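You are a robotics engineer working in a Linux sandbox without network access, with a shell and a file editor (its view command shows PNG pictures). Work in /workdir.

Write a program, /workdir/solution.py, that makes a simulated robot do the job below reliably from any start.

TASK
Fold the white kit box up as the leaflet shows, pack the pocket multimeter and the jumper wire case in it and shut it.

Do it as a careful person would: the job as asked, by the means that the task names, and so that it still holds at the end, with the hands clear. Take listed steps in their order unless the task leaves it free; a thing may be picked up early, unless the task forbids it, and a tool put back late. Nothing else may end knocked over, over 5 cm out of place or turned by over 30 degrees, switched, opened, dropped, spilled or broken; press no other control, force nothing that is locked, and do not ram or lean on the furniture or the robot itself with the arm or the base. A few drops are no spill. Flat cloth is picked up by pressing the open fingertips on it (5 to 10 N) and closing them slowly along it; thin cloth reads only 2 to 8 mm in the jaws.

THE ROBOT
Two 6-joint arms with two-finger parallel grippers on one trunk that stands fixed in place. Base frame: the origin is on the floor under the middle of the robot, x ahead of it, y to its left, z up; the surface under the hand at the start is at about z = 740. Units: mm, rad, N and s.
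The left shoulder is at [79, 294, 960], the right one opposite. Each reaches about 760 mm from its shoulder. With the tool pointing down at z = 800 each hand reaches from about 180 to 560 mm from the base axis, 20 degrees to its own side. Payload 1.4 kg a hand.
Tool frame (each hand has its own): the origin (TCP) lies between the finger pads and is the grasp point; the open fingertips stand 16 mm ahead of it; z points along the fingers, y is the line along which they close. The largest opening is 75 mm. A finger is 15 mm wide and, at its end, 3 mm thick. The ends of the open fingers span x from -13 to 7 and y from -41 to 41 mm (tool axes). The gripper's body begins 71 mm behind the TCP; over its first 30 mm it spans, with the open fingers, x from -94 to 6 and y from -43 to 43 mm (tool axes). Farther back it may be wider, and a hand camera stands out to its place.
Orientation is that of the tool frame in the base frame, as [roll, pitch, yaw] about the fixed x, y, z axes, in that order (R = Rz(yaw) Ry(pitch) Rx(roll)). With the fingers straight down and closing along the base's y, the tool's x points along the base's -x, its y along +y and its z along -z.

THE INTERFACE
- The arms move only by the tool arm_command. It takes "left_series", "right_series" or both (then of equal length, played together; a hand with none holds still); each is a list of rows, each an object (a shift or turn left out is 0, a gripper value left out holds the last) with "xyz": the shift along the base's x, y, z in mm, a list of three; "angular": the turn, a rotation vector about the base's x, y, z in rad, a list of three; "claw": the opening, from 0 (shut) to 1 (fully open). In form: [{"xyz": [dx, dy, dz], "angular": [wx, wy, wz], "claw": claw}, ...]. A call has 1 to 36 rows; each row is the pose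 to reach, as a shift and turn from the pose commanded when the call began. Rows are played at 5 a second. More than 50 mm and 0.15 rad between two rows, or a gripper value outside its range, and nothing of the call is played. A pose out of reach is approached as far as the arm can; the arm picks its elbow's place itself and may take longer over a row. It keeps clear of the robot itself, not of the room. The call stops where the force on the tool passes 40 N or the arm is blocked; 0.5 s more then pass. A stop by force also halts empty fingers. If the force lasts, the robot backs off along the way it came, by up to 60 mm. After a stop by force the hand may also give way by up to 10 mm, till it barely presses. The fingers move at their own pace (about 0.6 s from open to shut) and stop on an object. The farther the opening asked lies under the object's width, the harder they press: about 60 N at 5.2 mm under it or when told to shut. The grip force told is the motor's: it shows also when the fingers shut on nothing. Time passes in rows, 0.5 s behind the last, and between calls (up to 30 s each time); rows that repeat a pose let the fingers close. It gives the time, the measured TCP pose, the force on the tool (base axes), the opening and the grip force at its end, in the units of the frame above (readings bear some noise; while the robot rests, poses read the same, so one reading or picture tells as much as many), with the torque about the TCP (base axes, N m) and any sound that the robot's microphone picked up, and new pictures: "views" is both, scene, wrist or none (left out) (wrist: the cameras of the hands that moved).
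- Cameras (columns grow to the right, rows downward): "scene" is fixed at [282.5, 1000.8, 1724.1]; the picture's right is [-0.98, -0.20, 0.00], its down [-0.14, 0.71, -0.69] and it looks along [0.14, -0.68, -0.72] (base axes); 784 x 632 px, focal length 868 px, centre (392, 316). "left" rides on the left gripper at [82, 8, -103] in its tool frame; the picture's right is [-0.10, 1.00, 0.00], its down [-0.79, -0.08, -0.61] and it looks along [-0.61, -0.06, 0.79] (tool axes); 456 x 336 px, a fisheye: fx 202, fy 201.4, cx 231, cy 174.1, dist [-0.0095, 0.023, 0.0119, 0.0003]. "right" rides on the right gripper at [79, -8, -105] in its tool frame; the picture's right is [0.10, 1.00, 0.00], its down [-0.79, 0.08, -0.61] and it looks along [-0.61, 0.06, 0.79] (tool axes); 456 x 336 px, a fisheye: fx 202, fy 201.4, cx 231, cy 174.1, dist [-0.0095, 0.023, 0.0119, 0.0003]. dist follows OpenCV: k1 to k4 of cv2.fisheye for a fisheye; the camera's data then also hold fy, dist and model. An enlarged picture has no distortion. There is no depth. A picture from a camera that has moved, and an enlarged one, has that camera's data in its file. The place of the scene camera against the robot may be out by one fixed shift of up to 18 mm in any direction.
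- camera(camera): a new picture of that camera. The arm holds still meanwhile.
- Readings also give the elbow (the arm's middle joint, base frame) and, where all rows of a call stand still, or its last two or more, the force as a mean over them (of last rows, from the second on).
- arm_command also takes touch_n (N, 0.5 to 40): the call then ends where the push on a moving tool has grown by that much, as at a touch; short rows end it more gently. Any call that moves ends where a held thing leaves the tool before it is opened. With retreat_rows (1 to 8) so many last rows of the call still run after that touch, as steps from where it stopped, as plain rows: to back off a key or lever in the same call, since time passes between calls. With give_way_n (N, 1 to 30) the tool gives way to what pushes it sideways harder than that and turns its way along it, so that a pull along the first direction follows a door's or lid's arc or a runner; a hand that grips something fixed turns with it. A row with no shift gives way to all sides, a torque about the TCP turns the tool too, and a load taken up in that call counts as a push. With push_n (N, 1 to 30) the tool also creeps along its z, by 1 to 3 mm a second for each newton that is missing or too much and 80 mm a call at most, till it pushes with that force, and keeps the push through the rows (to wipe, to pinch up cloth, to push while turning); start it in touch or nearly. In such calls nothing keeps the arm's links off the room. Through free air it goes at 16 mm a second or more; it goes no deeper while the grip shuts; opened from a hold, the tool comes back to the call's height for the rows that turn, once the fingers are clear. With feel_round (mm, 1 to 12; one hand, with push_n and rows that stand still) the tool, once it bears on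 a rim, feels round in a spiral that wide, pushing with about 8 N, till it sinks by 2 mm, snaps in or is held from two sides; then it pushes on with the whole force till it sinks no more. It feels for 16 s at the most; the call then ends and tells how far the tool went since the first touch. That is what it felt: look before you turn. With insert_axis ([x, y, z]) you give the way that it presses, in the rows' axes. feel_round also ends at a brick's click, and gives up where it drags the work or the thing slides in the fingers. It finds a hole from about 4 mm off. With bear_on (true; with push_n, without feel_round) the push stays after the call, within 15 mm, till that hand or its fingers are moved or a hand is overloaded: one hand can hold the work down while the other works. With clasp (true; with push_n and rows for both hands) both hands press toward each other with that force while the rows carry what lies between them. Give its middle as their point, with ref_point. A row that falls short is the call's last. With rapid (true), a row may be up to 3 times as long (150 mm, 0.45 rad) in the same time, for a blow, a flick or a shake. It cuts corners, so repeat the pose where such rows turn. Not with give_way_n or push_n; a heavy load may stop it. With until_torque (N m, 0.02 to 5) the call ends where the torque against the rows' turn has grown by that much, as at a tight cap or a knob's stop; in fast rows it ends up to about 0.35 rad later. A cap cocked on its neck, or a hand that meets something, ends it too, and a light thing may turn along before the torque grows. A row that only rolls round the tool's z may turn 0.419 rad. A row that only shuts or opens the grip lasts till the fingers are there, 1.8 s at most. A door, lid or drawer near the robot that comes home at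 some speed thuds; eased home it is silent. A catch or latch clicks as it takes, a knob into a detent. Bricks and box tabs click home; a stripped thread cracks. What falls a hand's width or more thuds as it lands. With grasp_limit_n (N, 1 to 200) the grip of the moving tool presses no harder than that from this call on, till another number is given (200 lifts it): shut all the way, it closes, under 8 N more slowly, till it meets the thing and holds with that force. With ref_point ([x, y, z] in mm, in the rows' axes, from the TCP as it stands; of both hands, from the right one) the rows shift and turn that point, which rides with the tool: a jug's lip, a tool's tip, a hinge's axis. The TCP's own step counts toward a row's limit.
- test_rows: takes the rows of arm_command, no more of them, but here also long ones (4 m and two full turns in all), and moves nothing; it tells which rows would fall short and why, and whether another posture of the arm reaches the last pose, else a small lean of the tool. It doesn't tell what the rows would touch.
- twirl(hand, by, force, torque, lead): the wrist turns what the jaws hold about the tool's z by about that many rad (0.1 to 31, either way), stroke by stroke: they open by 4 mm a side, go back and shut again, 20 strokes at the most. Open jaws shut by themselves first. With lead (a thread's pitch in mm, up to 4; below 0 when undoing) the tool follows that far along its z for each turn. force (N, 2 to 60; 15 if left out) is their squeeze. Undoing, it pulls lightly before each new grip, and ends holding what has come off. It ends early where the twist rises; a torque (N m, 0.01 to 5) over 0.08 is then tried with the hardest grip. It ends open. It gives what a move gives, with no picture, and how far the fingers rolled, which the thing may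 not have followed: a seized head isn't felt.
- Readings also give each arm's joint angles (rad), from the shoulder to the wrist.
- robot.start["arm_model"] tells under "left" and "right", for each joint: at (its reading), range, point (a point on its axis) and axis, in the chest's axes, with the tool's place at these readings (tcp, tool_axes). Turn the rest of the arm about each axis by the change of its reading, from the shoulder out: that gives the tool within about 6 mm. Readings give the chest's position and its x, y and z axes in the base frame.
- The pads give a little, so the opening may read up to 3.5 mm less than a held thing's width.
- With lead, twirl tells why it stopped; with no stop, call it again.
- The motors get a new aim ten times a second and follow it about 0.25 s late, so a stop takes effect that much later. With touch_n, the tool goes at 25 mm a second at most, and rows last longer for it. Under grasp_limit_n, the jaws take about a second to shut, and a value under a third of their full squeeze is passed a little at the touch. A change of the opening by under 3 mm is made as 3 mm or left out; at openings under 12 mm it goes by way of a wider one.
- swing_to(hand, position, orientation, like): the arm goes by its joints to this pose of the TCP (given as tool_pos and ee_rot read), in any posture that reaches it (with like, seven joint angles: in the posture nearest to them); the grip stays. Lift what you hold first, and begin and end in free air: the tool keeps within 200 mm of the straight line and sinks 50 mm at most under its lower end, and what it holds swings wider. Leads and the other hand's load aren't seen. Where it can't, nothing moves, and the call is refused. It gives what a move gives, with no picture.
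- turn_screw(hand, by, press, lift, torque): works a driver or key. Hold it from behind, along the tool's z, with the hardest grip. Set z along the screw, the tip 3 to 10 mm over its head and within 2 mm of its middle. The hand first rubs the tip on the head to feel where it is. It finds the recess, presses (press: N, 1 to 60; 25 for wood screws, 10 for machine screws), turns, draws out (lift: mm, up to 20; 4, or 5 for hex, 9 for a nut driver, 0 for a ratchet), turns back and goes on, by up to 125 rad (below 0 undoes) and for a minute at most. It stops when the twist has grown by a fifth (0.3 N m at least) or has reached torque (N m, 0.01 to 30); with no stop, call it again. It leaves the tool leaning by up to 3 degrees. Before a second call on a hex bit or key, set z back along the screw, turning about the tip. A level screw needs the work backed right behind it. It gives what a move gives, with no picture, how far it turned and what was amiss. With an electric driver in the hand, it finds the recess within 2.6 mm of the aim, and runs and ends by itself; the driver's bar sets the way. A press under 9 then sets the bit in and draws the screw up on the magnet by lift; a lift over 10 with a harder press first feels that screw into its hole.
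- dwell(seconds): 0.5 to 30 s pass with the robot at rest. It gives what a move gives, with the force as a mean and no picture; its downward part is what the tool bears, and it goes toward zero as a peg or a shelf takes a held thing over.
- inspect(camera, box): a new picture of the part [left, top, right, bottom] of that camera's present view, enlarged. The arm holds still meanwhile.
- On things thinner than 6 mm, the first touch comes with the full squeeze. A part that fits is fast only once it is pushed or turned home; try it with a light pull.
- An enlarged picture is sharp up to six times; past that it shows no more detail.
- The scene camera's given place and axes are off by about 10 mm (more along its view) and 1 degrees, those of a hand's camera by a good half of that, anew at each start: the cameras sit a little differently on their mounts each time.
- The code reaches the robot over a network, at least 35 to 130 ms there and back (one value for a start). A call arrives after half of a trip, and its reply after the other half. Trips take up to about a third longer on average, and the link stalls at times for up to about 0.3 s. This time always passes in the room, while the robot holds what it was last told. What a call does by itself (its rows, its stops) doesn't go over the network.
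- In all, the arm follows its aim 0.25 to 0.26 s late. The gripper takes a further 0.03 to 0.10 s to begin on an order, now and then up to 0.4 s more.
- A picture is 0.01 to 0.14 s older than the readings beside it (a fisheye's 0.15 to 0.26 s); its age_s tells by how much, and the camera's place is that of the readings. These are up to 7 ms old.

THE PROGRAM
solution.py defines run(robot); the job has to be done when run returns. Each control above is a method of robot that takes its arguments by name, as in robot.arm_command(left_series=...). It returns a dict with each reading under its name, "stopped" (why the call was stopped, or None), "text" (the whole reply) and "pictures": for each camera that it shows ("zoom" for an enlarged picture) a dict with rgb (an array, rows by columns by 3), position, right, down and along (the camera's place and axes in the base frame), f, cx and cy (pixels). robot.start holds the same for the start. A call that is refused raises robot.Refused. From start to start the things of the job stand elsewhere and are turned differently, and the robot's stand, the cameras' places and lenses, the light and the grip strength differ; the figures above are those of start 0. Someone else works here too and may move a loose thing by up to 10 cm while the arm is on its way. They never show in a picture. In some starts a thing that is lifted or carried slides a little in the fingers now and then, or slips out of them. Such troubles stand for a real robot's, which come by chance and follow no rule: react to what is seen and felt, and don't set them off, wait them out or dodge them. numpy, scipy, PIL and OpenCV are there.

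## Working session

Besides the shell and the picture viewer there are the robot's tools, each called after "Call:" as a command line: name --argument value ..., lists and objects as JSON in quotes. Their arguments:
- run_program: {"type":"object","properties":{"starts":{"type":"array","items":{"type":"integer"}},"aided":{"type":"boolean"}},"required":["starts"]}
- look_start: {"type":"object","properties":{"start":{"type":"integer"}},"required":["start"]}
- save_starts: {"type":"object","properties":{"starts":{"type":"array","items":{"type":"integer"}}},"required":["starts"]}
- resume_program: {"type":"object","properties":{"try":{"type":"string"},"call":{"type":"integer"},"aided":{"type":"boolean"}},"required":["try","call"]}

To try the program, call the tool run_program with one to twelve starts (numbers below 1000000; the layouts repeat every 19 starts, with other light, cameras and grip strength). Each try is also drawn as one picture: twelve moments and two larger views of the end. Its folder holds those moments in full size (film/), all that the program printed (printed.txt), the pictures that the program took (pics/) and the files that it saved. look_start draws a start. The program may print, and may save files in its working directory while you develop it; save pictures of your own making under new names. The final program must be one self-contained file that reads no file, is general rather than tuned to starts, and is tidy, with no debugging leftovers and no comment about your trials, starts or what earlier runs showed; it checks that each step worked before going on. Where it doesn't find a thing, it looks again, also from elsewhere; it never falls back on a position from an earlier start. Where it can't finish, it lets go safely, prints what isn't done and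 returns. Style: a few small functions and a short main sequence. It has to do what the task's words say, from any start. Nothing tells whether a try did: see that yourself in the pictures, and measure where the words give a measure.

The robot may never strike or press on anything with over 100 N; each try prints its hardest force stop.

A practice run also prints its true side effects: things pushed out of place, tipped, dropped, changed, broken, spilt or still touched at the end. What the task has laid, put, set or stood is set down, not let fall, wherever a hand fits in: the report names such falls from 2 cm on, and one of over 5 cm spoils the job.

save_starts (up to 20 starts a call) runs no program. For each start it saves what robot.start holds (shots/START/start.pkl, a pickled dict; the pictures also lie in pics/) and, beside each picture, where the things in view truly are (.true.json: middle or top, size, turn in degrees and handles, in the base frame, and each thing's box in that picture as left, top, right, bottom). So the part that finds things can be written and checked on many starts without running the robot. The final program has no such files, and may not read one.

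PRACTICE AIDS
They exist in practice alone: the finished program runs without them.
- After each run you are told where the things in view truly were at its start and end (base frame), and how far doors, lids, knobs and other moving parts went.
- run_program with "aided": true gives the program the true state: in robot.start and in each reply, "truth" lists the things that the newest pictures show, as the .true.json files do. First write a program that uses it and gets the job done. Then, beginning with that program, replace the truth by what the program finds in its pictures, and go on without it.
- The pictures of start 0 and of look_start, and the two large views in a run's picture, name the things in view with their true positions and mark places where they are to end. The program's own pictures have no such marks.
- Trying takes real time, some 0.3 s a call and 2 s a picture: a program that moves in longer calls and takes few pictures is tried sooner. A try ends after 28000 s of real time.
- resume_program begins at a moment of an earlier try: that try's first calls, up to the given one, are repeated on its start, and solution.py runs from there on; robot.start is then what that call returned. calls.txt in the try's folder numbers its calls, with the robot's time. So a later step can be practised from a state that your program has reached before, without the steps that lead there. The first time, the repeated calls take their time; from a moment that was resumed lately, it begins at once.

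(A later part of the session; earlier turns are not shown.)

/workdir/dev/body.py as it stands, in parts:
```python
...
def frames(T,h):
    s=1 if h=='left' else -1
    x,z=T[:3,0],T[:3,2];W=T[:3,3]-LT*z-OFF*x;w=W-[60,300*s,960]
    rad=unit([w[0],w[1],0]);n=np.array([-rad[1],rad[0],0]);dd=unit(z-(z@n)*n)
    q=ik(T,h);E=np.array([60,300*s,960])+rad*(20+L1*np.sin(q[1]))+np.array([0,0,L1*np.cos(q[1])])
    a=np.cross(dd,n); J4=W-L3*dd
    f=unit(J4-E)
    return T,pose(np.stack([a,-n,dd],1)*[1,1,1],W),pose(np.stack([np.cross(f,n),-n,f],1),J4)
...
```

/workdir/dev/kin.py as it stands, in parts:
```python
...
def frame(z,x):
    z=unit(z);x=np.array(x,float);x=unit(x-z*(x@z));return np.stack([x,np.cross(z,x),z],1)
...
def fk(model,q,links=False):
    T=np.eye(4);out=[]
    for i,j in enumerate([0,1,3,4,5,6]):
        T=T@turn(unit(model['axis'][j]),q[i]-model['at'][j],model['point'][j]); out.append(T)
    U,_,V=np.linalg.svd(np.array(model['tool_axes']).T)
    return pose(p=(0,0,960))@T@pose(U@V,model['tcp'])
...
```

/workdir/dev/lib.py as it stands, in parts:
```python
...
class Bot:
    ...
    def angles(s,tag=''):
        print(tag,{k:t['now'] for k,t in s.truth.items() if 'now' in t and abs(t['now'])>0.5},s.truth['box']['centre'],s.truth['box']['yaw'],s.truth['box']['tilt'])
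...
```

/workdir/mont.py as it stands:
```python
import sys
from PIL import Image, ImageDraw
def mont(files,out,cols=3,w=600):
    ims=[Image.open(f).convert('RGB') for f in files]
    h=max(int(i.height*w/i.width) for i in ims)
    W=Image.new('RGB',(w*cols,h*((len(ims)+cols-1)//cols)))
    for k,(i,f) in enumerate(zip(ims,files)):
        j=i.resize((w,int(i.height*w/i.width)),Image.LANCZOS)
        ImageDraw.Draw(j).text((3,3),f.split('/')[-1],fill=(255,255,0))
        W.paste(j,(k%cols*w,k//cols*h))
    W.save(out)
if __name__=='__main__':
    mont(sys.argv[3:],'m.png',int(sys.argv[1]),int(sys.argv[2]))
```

View /workdir/m.png

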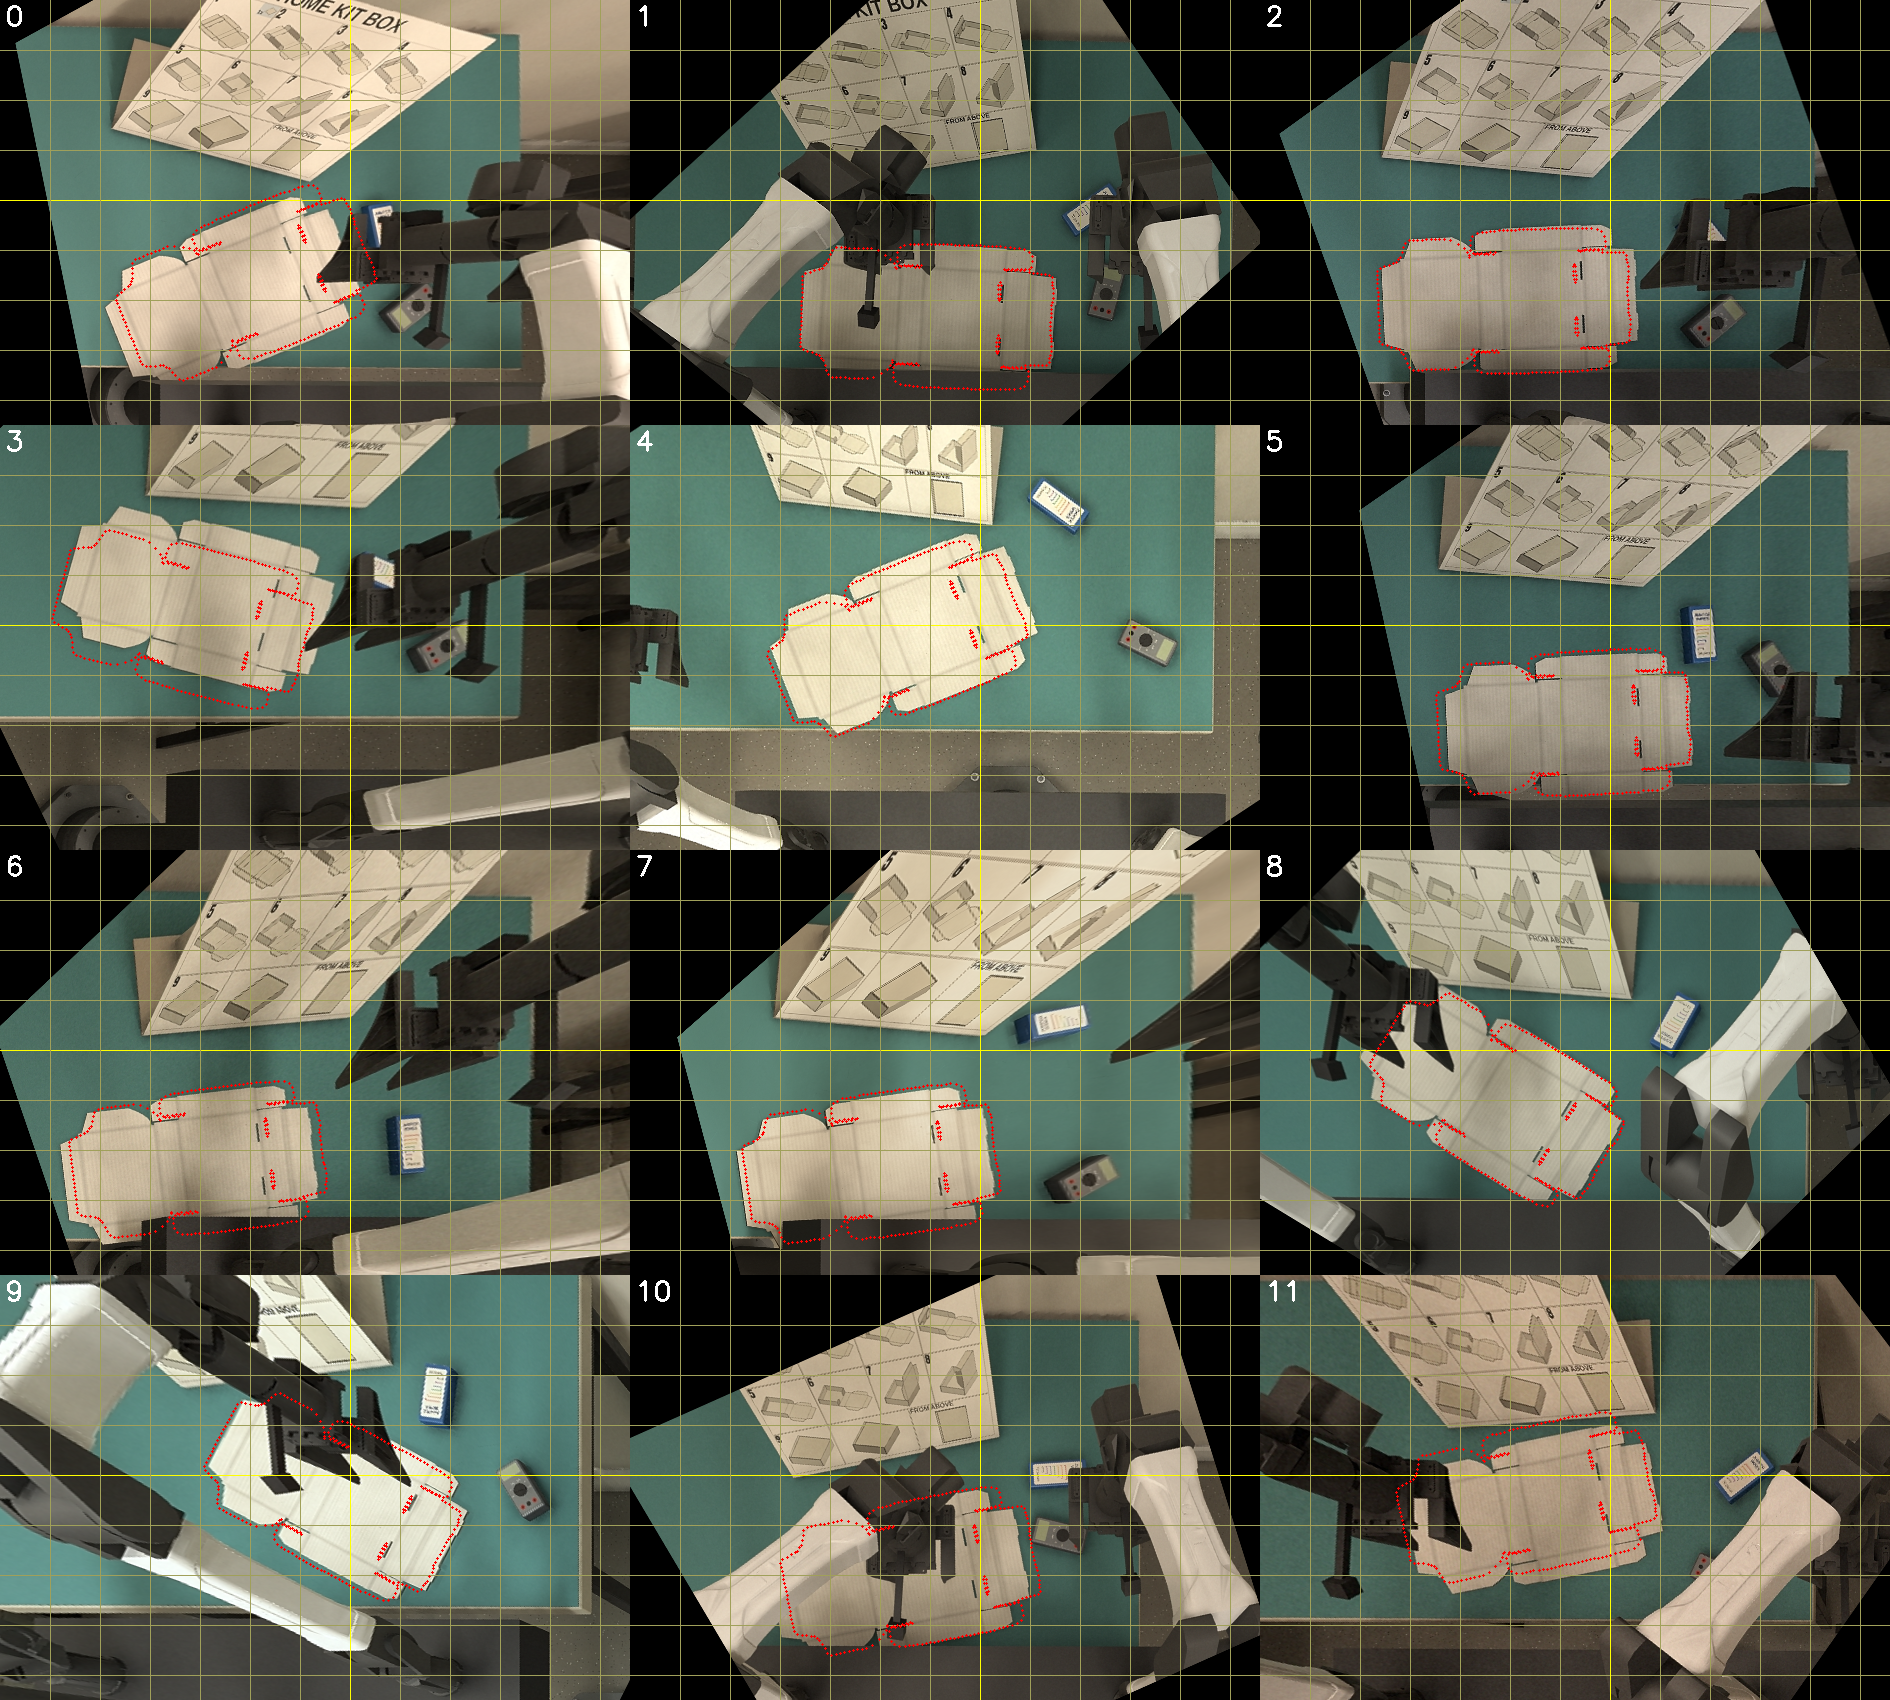

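View /workdir/m2.png

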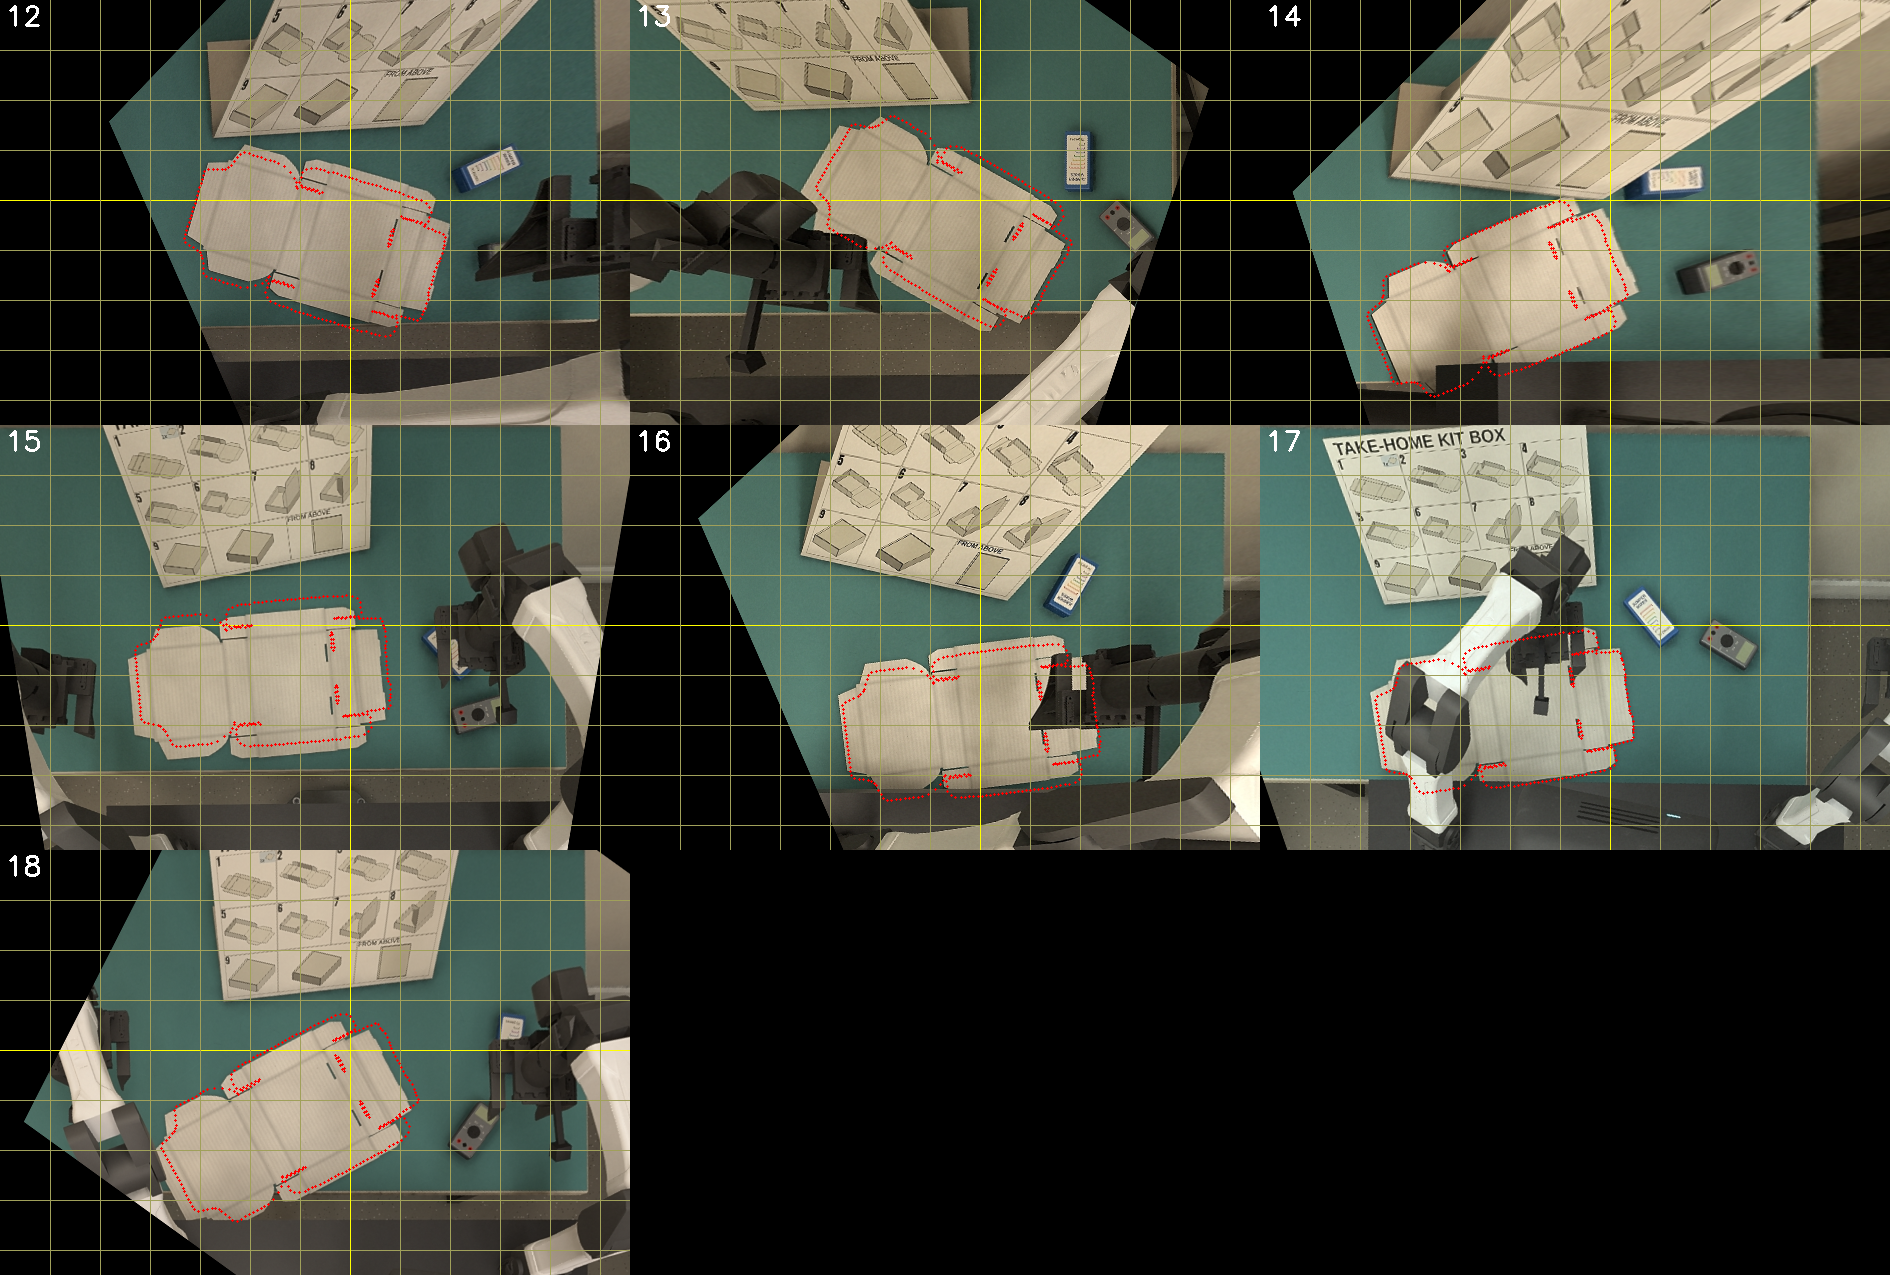

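```bash
cd /workdir; cat dev/cal.py | head -70; python - <<'E'
import pickle,numpy as np
for s in (0,5,15):
    st=pickle.load(open(f'shots/{s}/start.pkl','rb'))
    print(st['arm_model']['left']); print(st['pictures']['left']['f'],st['pictures']['left'].keys())
print(st.keys()); print(st['text'][:1500])
E
python mont.py 3 600 $(ls runs/004_start14/pics/*zoom.png | head -6)
```

```text
import pickle
from fit0 import *
D=pickle.load(open('d5.pkl','rb'))
st=pickle.load(open('../shots/15/start.pkl','rb'))
B=pose(rot([0,0,np.radians(4.7)]),[408,105,740])
for h in ('left','right'):
    S=[]
    for i,d in enumerate(D):
        if d['h']!=h or i==14: continue
        c=d['zoom'];C=campose(c);T=reading(d['r'],h)
        M,info=fit(c,inv(d['Tt']@inv(T)@C)@B,(6,4,3,3))
        ii=info[0]; p=proj(c,app(M,P[ii]));tn=proj(c,app(M,P[ii]+np.cross(N[ii],[0,0,1])))-p
        n=np.stack([tn[:,1],-tn[:,0]],1);n/=np.linalg.norm(n,axis=1)[:,None]
        k=abs(info[2])<1
        J=np.stack([np.sum((proj(c,app(pose(rot(x[:3]),x[3:])@M,P[ii]))-p)*n,1)[k]/1e-4 for x in np.eye(6)*1e-4],1)
        W=np.linalg.cholesky(J.T@J/len(J)*20/.3**2).T
        q=np.array(d['r'][h+'_joint angles'])[[0,1,3,4,5,6]]
        S.append((q,T,inv(T)@C,M,W,np.median(abs(info[2])),d))
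    m=st['arm_model'][h]
    def tool(x,q,T,mode):
        dq=x[:6].copy()
        if mode>0:
            dq[1]+=x[12]*(np.sin(q[1])*.8+np.sin(q[1]+q[2]-.24)*.5); dq[2]+=x[13]*np.sin(q[1]+q[2]-.24); dq[3]+=x[14]*np.sin(q[1]+q[2]+q[3])
        return fk(m,q+dq)@inv(fk(m,q))@T
    for mode in (0,1):
        def res(x,raw=False):
            out=[]
            for q,T,X,M,W,_,_ in S:
                Ct=tool(x,q,T,mode)@X@pose(rot(x[6:9]),x[9:12])
                Dl=inv(Ct)@B@inv(M)
                e=np.r_[rotvec(Dl[:3,:3]),Dl[:3,3]]
                if raw:
                    Tm=B@inv(M)@inv(X@pose(rot(x[6:9]),x[9:12])); Tp=tool(x,q,T,mode)
                    print('  ',Tm[:3,3]-Tp[:3,3],np.degrees(rotvec(Tm[:3,:3]@Tp[:3,:3].T)),np.linalg.norm(W@e).round(1),round(_['r']['time_s']),' dTCP',Tp[:3,3]-T[:3,3],q)
                cov=np.linalg.inv(W.T@W)+np.diag([.003**2]*3+[.5**2]*3)
                out.append(np.linalg.solve(np.linalg.cholesky(cov),e))
            return np.r_[np.concatenate(out),x[:6]/.05,x[6:9]/.01,x[9:12]/5,x[12:]/.02]
        r=least_squares(res,np.zeros(15),x_scale=[.01]*9+[1]*3+[.01]*3)
        x=r.x;print(h,mode,r.cost.round(1),'dq',np.degrees(x[:6]),'cam',np.degrees(x[6:9]),x[9:12],np.degrees(x[12:]))
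    res(x,True)
    print([round(s[5],2) for s in S])
{'at': [0.32725, 0.30596, 0.0, 1.58528, 1.25437, 1.56783, 0.32969], 'range': [[-2.58309, 3.01942], [-1.53589, 2.05949], [0.0, 0.0], [0.03491, 3.05433], [-1.53589, 1.53589], [0.03491, 3.10669], [-2.05949, 2.05949]], 'point': [[60.0, 300.0, -40.9], [78.9, 293.5, 0.0], [78.9, 293.5, 0.0], [154.2, 268.0, 251.7], [392.3, 187.2, 231.5], [429.5, 174.6, 157.4], [391.9, 187.3, 122.2]], 'axis': [[0.0, 0.0, -1.0], [0.3214, 0.947, 0.0], [0.0, 0.0, 0.0], [0.3214, 0.947, 0.0], [0.3214, 0.947, 0.0], [0.947, -0.3214, -0.004], [0.0047, 0.0014, 1.0]], 'slides': [False, False, False, False, False, False, False], 'tcp': [347.3, 187.0, -8.6], 'tool_axes': [[-1.0, -0.0026, 0.0047], [-0.0026, 1.0, -0.0014], [-0.0047, -0.0014, -1.0]]}
202.0 dict_keys(['position', 'right', 'down', 'along', 'f', 'cx', 'cy', 'fy', 'dist', 'model', 'age_s', 'rgb'])
{'at': [0.7655, 0.29636, 0.0, 1.39155, 1.45421, 1.57568, 0.76515], 'range': [[-2.58309, 3.01942], [-1.53589, 2.05949], [0.0, 0.0], [0.03491, 3.05433], [-1.53589, 1.53589], [0.03491, 3.10669], [-2.05949, 2.05949]], 'point': [[60.0, 300.0, -40.9], [74.4, 286.1, 0.0], [74.4, 286.1, 0.0], [130.0, 232.7, 252.5], [310.5, 59.2, 283.5], [338.9, 31.9, 209.5], [310.6, 59.4, 174.2]], 'axis': [[0.0, 0.0, -1.0], [0.6929, 0.721, 0.0], [0.0, 0.0, 0.0], [0.6929, 0.721, 0.0], [0.6929, 0.721, 0.0], [0.721, -0.6929, -0.0004], [-0.0031, -0.0038, 1.0]], 'slides': [False, False, False, False, False, False, False], 'tcp': [267.0, 59.9, 43.1], 'tool_axes': [[-1.0, 0.0003, -0.0031], [0.0003, 1.0, 0.0038], [0.0031, 0.0038, -1.0]]}
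202.0 dict_keys(['position', 'right', 'down', 'along', 'f', 'cx', 'cy', 'fy', 'dist', 'model', 'age_s', 'rgb'])
{'at': [-0.51068, 0.08221, 0.0, 1.68808, 1.36328, 1.58266, -0.50841], 'range': [[-2.58309, 3.01942], [-1.53589, 2.05949], [0.0, 0.0], [0.03491, 3.05433], [-1.53589, 1.53589], [0.03491, 3.10669], [-2.05949, 2.05949]], 'point': [[60.0, 300.0, -40.9], [77.5, 309.8, 0.0], [77.5, 309.8, 0.0], [96.4, 320.4, 263.1], [316.3, 443.5, 273.4], [351.2, 463.2, 199.7], [316.8, 444.4, 164.1]], 'axis': [[0.0, 0.0, -1.0], [-0.4888, 0.8724, 0.0], [0.0, 0.0, 0.0], [-0.4888, 0.8724, 0.0], [-0.4888, 0.8724, 0.0], [0.8724, 0.4888, 0.008], [-0.0011, -0.0143, 0.9999]], 'slides': [False, False, False, False, False, False, False], 'tcp': [272.9, 446.1, 33.0], 'tool_axes': [[-1.0, -0.0022, -0.0012], [-0.0023, 0.9999, 0.0143], [0.0011, 0.0143, -0.9999]]}
202.0 dict_keys(['position', 'right', 'down', 'along', 'f', 'cx', 'cy', 'fy', 'dist', 'model', 'age_s', 'rgb'])
dict_keys(['stopped', 'text', 'time_s', 'left_tool_pos', 'left_ee_rot', 'left_contact_force', 'left_moment', 'left_gripper_width', 'left_gripper_force', 'left_joint angles', 'left_elbow', 'right_tool_pos', 'right_ee_rot', 'right_contact_force', 'right_moment', 'right_gripper_width', 'right_gripper_force', 'right_joint angles', 'right_elbow', 'chest position', 'chest axes', 'pictures', 'arm_model'])
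time_s: 0.0
left_tool_pos: [273.2, 445.9, 993.1]
left_ee_rot: [3.128, 0.002, -3.14]
left_contact_force: [0.2, -0.5, 0.2]
left_moment: [0.0, 0.03, -0.01]
left_gripper_width: 75.0
left_gripper_force: 0.1
left_joint angles: [-0.511, 0.082, 0.0, 1.688, 1.363, 1.583, -0.508]
left_elbow: [97.0, 320.0, 1223.0]
right_tool_pos: [354.5, -175.1, 951.3]
right_ee_rot: [3.134, 0.002, 3.14]
right_contact_force: [-0.8, 0.7, 0.1]
right_moment: [0.02, 0.0, -0.01]
right_gripper_width: 75.0
right_gripper_force: 0.0
right_joint angles: [0.351, 0.34, 0.0, 1.538, 1.258, 1.566, 0.353]
right_elbow: [161.2, -263.0, 1209.0]
chest position: [0.0, 0.1, 960.0]
chest axes: [[1.0, -0.0004, 0.0], [0.0004, 1.0, 0.0], [0.0, 0.0, 1.0]]
```

View /workdir/m.png

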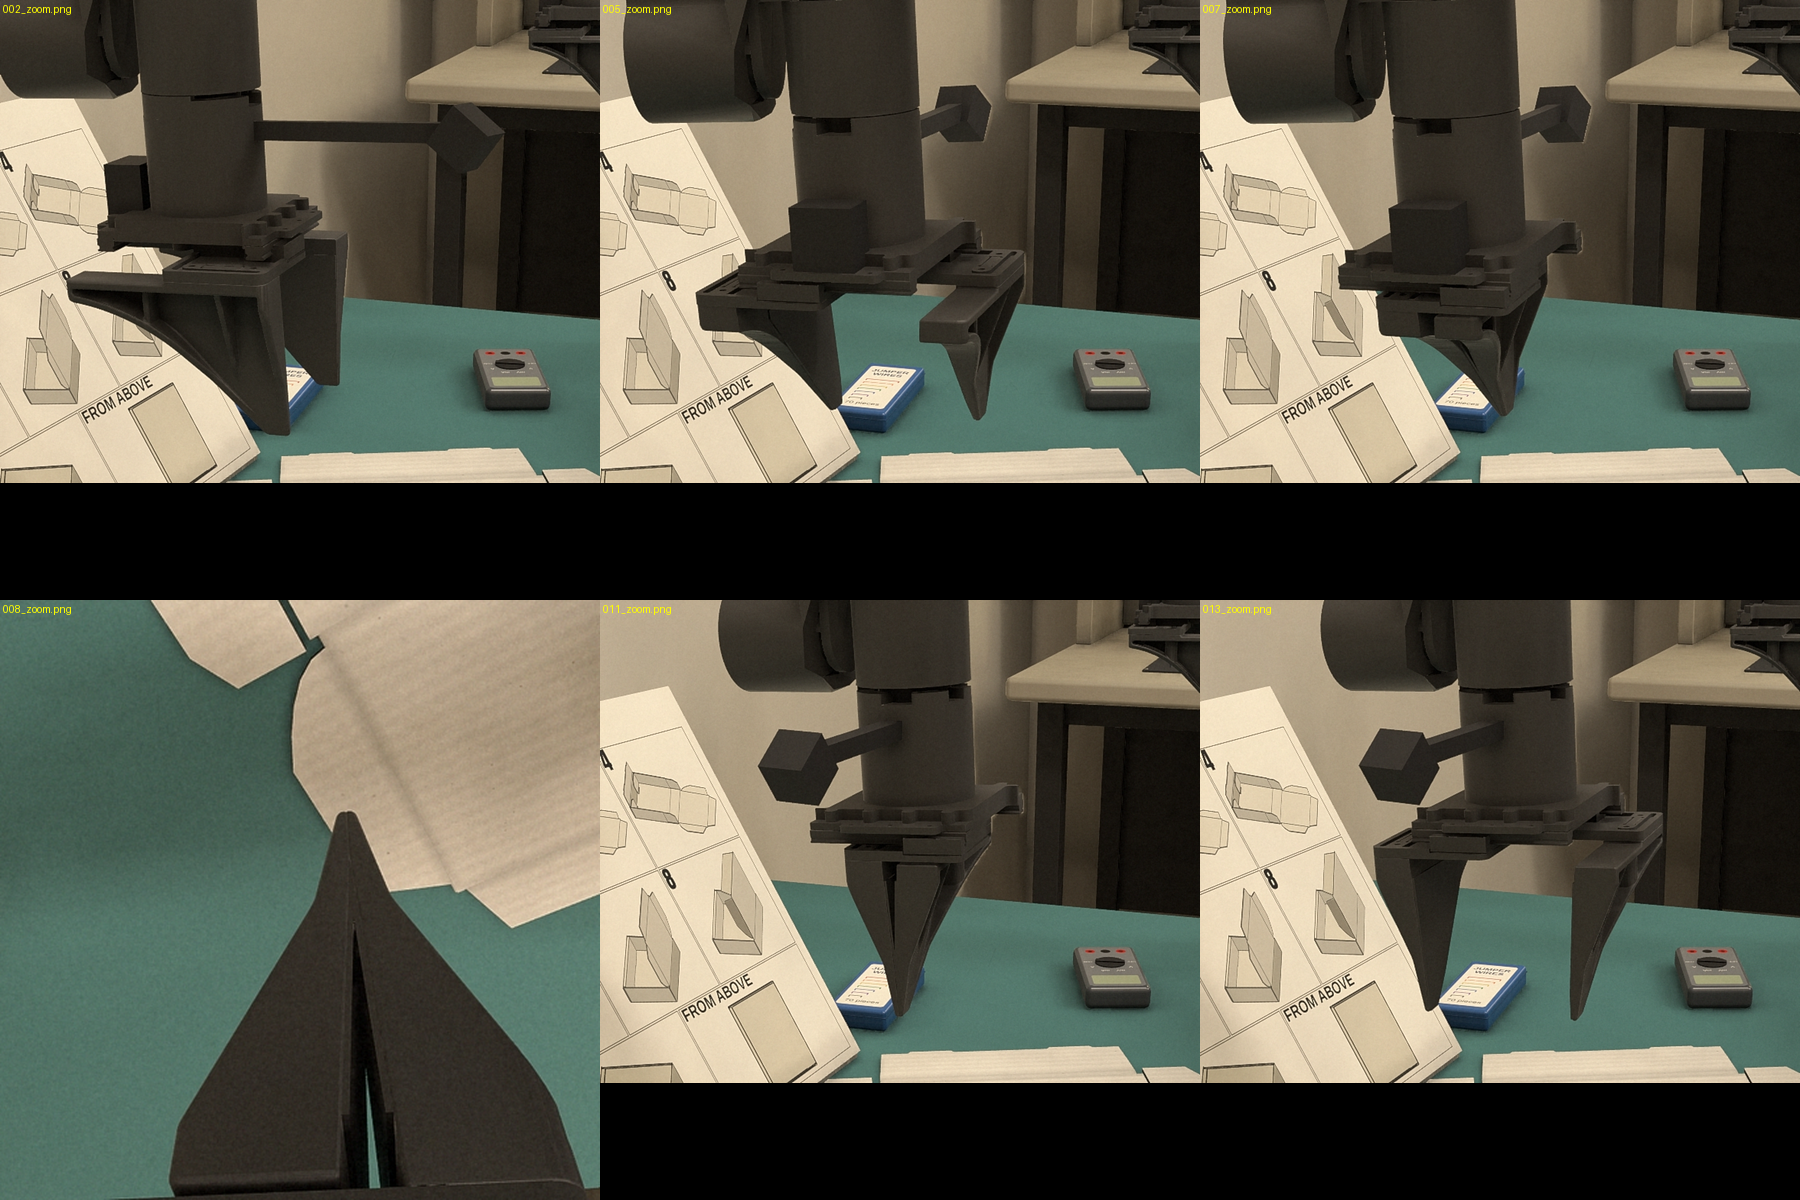

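```bash
mkdir -p /workdir/src; cd /workdir/src; cat > a_geometry.py <<'E'
import itertools
from typing import NamedTuple

import cv2
import numpy as np
from scipy.ndimage import map_coordinates
from scipy.optimize import least_squares
from scipy.spatial.transform import Rotation

X, Y, Z = np.eye(3)
TABLE = 740.0
HANDS = ('left', 'right')


class Failed(Exception):
    """A step did not work."""


# ---------------------------------------------------------------- poses

def unit(v):
    return np.asarray(v, float) / np.linalg.norm(v)


def cross(a, b):
    return np.array([a[1] * b[2] - a[2] * b[1], a[2] * b[0] - a[0] * b[2], a[0] * b[1] - a[1] * b[0]])


def rotation(vector):
    return cv2.Rodrigues(np.asarray(vector, float))[0]


def rotvec(matrix):
    return Rotation.from_matrix(matrix).as_rotvec()


def pose(axes=np.eye(3), place=(0, 0, 0)):
    T = np.eye(4)
    T[:3, :3], T[:3, 3] = axes, place
    return T


def inverse(T):
    return pose(T[:3, :3].T, -T[:3, :3].T @ T[:3, 3])


def apply(T, points):
    return np.asarray(points, float) @ T[:3, :3].T + T[:3, 3]


def shift(*offset):
    return pose(place=offset)


def turn(axis, degrees, about=(0, 0, 0)):
    R = rotation(np.radians(degrees) * np.asarray(axis, float))
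    return pose(R, about - R @ about)


def on_table(x, y, yaw):
    return shift(x, y, TABLE) @ turn(Z, yaw)


def heading(T):
    return np.degrees(np.arctan2(T[1, 0], T[0, 0]))


def blend(A, B, share):
    turned = rotation(rotvec(B[:3, :3] @ A[:3, :3].T) * share)
    return pose(turned @ A[:3, :3], A[:3, 3] + (B[:3, 3] - A[:3, 3]) * share)


def ray(degrees):
    return np.array([np.cos(np.radians(degrees)), np.sin(np.radians(degrees)), 0])


# ---------------------------------------------------------------- the arms

SIDE = {'left': 1, 'right': -1}
UPPER_ARM, FOREARM, FOREARM_BEND, WRIST_LINK, HAND_LENGTH, HAND_OFFSET = 264.0, 252.2, 0.2402, 74.1, 166.0, 44.5
JOINT_RANGE = np.array([[-2.58, 3.01], [-1.53, 2.05], [0.45, 3.05], [-1.535, 1.535], [0.04, 3.10], [-2.05, 2.05]])
JOINT_STIFFNESS = np.array([70, 70, 70, 10, 10, 10]) * 1e3  # N mm per rad
TIP = np.array([-1.5, 0, 16])  # between the fingertips, in the tool frame
WIDEST = 75.0


def shoulder(hand):
    return np.array([60, 300 * SIDE[hand], 960.0])


def joints_for(hand, T):
    """Joint angles for a tool pose. The elbow is stretched, and so out of its range, where the pose is too far."""
    x, z = T[:3, 0], T[:3, 2]
    wrist = T[:3, 3] - HAND_LENGTH * z - HAND_OFFSET * x - shoulder(hand)
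    outward = unit(wrist * (1, 1, 0))
    across = cross(Z, outward)
    link = unit(z - (z @ across) * across)
    fore = wrist - WRIST_LINK * link
    reach, height = fore @ outward - 20, fore[2]
    cosine = (reach ** 2 + height ** 2 - UPPER_ARM ** 2 - FOREARM ** 2) / (2 * UPPER_ARM * FOREARM)
    elbow = np.arccos(np.clip(cosine, -1, 1))
    lift = np.arctan2(reach, height) - np.arctan2(FOREARM * np.sin(elbow), UPPER_ARM + FOREARM * np.cos(elbow))
    pitch = np.arctan2(link @ outward, link[2]) % (2 * np.pi)
    x0 = cross(across, link)
    return np.array([-SIDE[hand] * np.arctan2(outward[1], outward[0]), lift, elbow + FOREARM_BEND,
                     pitch - lift - elbow - FOREARM_BEND, np.pi / 2 + SIDE[hand] * np.arcsin(z @ across),
                     -SIDE[hand] * np.arctan2(x @ cross(z, x0), x @ x0)])


def chain(hand, q):
    """The tool pose at these joint angles, with the joints' axes and a point on each."""
    side = SIDE[hand]
    outward = np.array([np.cos(q[0]), -side * np.sin(q[0]), 0])
    across = cross(Z, outward)
    upper, fore, link = (outward * np.sin(a) + Z * np.cos(a) for a in (q[1], q[1] + q[2] - FOREARM_BEND, q[1:4].sum()))
    points = shoulder(hand) + np.cumsum(
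        [0 * Z, 20 * outward, UPPER_ARM * upper, FOREARM * fore, WRIST_LINK * link, 0 * Z], 0)
    z = link * np.sin(q[4]) - side * across * np.cos(q[4])
    x0 = cross(across, link)
    x = x0 * np.cos(q[5]) - side * cross(z, x0) * np.sin(q[5])
    T = pose(np.array([x, cross(z, x), z]).T, points[5] + HAND_LENGTH * z + HAND_OFFSET * x)
    return T, np.array([-side * Z, across, across, across, -side * x0, -side * z]), points


FINGER_BALLS = np.array([(x, radius, z, radius) for z, radius, xs in (
    (14.4, 1.6, (-7, -1.5, 4)), (6, 2.6, (-11, -4, 3)), (-3, 3.6, (-16, -7, 2.5)), (-14, 4.8, (-23, -11, 1)),
    (-27, 6.2, (-32, -16, 0)), (-42, 8, (-50, -25, -2)), (-58, 11, (-85, -65, -45, -25, -4))) for x in xs])
HAND_BALLS = np.array([(x, y, -80, 10) for x in (-85, -58, -31, -4) for y in (-34, 0, 34)]
                      + [(-44.5, 0, z, 31) for z in (-112, -140, -170)] + [(-82, 0, -100, 15), (92, 0, -115, 25)]
                      + [(x, 0, -115, 10) for x in (0, 25, 50)])
FINGERTIP_BALLS = 24  # so many of the first balls are the part of the fingers that works on things
GRIPPER_BALLS = 2 * len(FINGER_BALLS) + len(HAND_BALLS)


def arm_balls(hand, q, width):
    """The arm as balls (x, y, z, radius), from the fingertips to the shoulder."""
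    T, axes, points = chain(hand, q)
    finger = FINGER_BALLS + (0, width / 2, 0, 0)
    balls = np.vstack([np.hstack([finger, finger * (1, -1, 1, 1)]).reshape(-1, 4), HAND_BALLS])
    balls[:, :3] = apply(T, balls[:, :3])
    motor = SIDE[hand] * axes[4]
    links = [(*points[4] + 42 * motor, 33), (*points[4] + 65 * motor, 33),
             (*(points[3] + points[4]) / 2 + 38 * motor, 30), (*points[3], 40), (*points[2], 50)]
    links += [(*points[3] + (points[2] - points[3]) * s, 36) for s in (0.16, 0.32, 0.48, 0.64, 0.8)]
    links += [(*points[2] + (points[1] - points[2]) * s, 38) for s in (0.2, 0.4, 0.6)]
    return np.vstack([balls, links])


class Block(NamedTuple):
    name: str
    frame: np.ndarray
    low: tuple
    high: tuple

    def gaps(self, balls):
        local = (balls[:, :3] - self.frame[:3, 3]) @ self.frame[:3, :3]
        beyond = np.maximum(self.low - local, local - self.high)
        return np.linalg.norm(np.maximum(beyond, 0), axis=1) + np.minimum(beyond.max(1), 0) - balls[:, 3]


STAND = (Block('beam', pose(), (-110, -430, 845), (140, 430, 893)), Block('pole', pose(), (-90, -40, 0), (-10, 40, 1800)))
TABLE_TOP = Block('table', pose(), (0, -2000, 0), (2000, 2000, TABLE))


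# ---------------------------------------------------------------- the box
# Its frame lies under the middle of the base: y points to the lid, x to the right side.

CARD = 3.0


def mirrored(outline):
    return [(-x, y) for x, y in outline[::-1]]


def symmetric(half):
    return half + mirrored(half)


class Panel(NamedTuple):
    parent: str
    axis: tuple
    pivot: tuple
    outline: list


SIDE_WALL = [(96.6, -78.2), (143.5, -78.2), (143.5, 78.2), (96.6, 78.2)]
FRONT_EAR = [(98.8, -78.2), (98.8, -137.1), (131.0, -137.1), (141.4, -116.5), (141.4, -78.2)]
BACK_EAR = [(99.5, 78.2), (141.5, 78.2), (141.5, 112.7), (131.2, 132.4), (99.5, 132.4)]
WING = [(91.8, 134.8), (98.3, 136), (106.7, 141.2), (113.6, 149), (122.4, 163.3), (129.9, 178.5), (129.9, 259.9),
        (91.8, 275.3)]
SLOT = [(34.7, -76.8), (70.9, -76.8), (70.9, -72.5), (34.7, -72.5)]
PANELS = {
    'base': Panel(None, None, None, symmetric([(96.6, -81.6), (96.6, 81.6)])),
    'right side': Panel('base', -Y, (96.6, 0), SIDE_WALL),
    'left side': Panel('base', Y, (-96.6, 0), mirrored(SIDE_WALL)),
    'right front ear': Panel('right side', -X, (96.6, -78.2), FRONT_EAR),
    'left front ear': Panel('left side', -X, (-96.6, -78.2), mirrored(FRONT_EAR)),
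    'right back ear': Panel('right side', X, (96.6, 78.2), BACK_EAR),
    'left back ear': Panel('left side', X, (-96.6, 78.2), mirrored(BACK_EAR)),
    'front wall': Panel('base', -X, (0, -81.6), symmetric([(97, -128.5), (97, -81.6)])),
    'wall top': Panel('front wall', -X, (0, -128.5), symmetric([(93, -135.3), (93, -128.5)])),
    'inner wall': Panel('wall top', -X, (0, -135.3), symmetric(
        [(35.5, -179), (37, -182), (69, -182), (70.5, -179), (89.7, -179), (92.8, -135.3)])),
    'back wall': Panel('base', X, (0, 81.6), symmetric([(96.4, 81.6), (96.4, 128.7)])),
    'lid': Panel('back wall', X, (0, 128.7), symmetric([(92.5, 128.7), (92.5, 281.7)])),
    'right lid wing': Panel('lid', -Y, (91.8, 281.7), WING),
    'left lid wing': Panel('lid', Y, (-91.8, 281.7), mirrored(WING)),
    'lid flap': Panel('lid', X, (0, 281.7), symmetric([(86.5, 281.7), (75, 320)])),
}


class Box:
    """Where the box lies and how far each crease is folded, in degrees."""

    def __init__(self, frame, angles=None):
        self.frame = frame
        self.angles = {**dict.fromkeys(list(PANELS)[1:], 0.0), **(angles or {})}
        self.frames = {'base': frame}
        for name, angle in self.angles.items():
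            panel = PANELS[name]
            self.frames[name] = self.frames[panel.parent] @ turn(panel.axis, angle, np.r_[panel.pivot, CARD / 2])

    def folded(self, angles):
        return Box(self.frame, {**self.angles, **angles})

    def crease(self, name):
        """A crease's frame: x runs out along the unfolded panel, y is the way it folds, z is its axis."""
        panel = PANELS[name]
        return self.frames[panel.parent] @ pose(np.array([cross(Z, panel.axis), Z, panel.axis]).T,
                                                (*panel.pivot, CARD / 2))

    def blocks(self, moving=()):
        """The panels as obstacles, but for the moving ones and what hangs on them."""
        left_out, blocks = set(moving), []
        for name, panel in PANELS.items():
            if name in left_out or panel.parent in left_out:
                left_out.add(name)
            else:
                blocks.append(Block(name, self.frames[name], (*np.min(panel.outline, 0), 0),
                                    (*np.max(panel.outline, 0), CARD)))
        return blocks
E
python - <<'E'
import pickle,time,sys
exec(open('/workdir/src/a_geometry.py').read())
np.set_printoptions(suppress=True,precision=3)
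sys.path.insert(0,'/workdir/dev')
import kin
st=pickle.load(open('/workdir/shots/3/start.pkl','rb'))
for h in HANDS:
    for k in range(3):
        q=np.array([.3,.6,1.7,.7,1.57,0])+np.random.uniform(-.7,.7,6)
        T,ax,pt=chain(h,q);T2=kin.fk(st['arm_model'][h],q)
        J=[np.r_[(chain(h,q+e)[0]-T)[:3,3],rotvec(chain(h,q+e)[0][:3,:3]@T[:3,:3].T)]/1e-6 for e in np.eye(6)*1e-6]
        J2=np.c_[np.cross(ax,T[:3,3]-pt),ax]
        print(abs(joints_for(h,T)-q).max(),(T-T2)[:3,3],abs(T-T2)[:3,:3].max(),abs(J-J2).max())
t=time.time()
for i in range(1000): arm_balls(h,joints_for(h,T),30)
print(time.time()-t)
b=arm_balls('left',joints_for('left',pose(np.diag([-1,1,-1]),(350,300,800))),30);print(b[-13:])
E
```

```text
7.216449660063518e-16 [-0.619 -0.171  0.08 ] 5.714808995826992e-05 0.00022006015529996148
4.440892098500626e-16 [-0.625  0.05   0.074] 6.684186121577729e-05 0.00020493667872756305
2.220446049250313e-16 [-0.029  0.494  0.356] 3.4321534378753404e-05 0.00017737809446316533
2.498001805406602e-16 [-0.431 -0.358 -0.242] 0.00010648028029092149 0.00018975434267076707
1.1102230246251565e-15 [-0.528 -0.368  0.071] 0.00022895752436524752 0.0001623271709263463
2.7755575615628914e-16 [-0.547 -0.009 -0.375] 8.761793747197322e-05 0.00023237386292862539
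0.11671710014343262
[[ 436.5    300.     966.      33.   ]
 [ 459.5    300.     966.      33.   ]
 [ 432.5    300.    1003.05    30.   ]
 [ 394.5    300.    1040.1     40.   ]
 [ 196.84   300.    1196.737   50.   ]
 [ 362.874  300.    1065.162   36.   ]
 [ 331.249  300.    1090.224   36.   ]
 [ 299.623  300.    1115.286   36.   ]
 [ 267.997  300.    1140.348   36.   ]
 [ 236.372  300.    1165.41    36.   ]
 [ 173.472  300.    1149.39    38.   ]
 [ 150.104  300.    1102.042   38.   ]
 [ 126.736  300.    1054.695   38.   ]]
```

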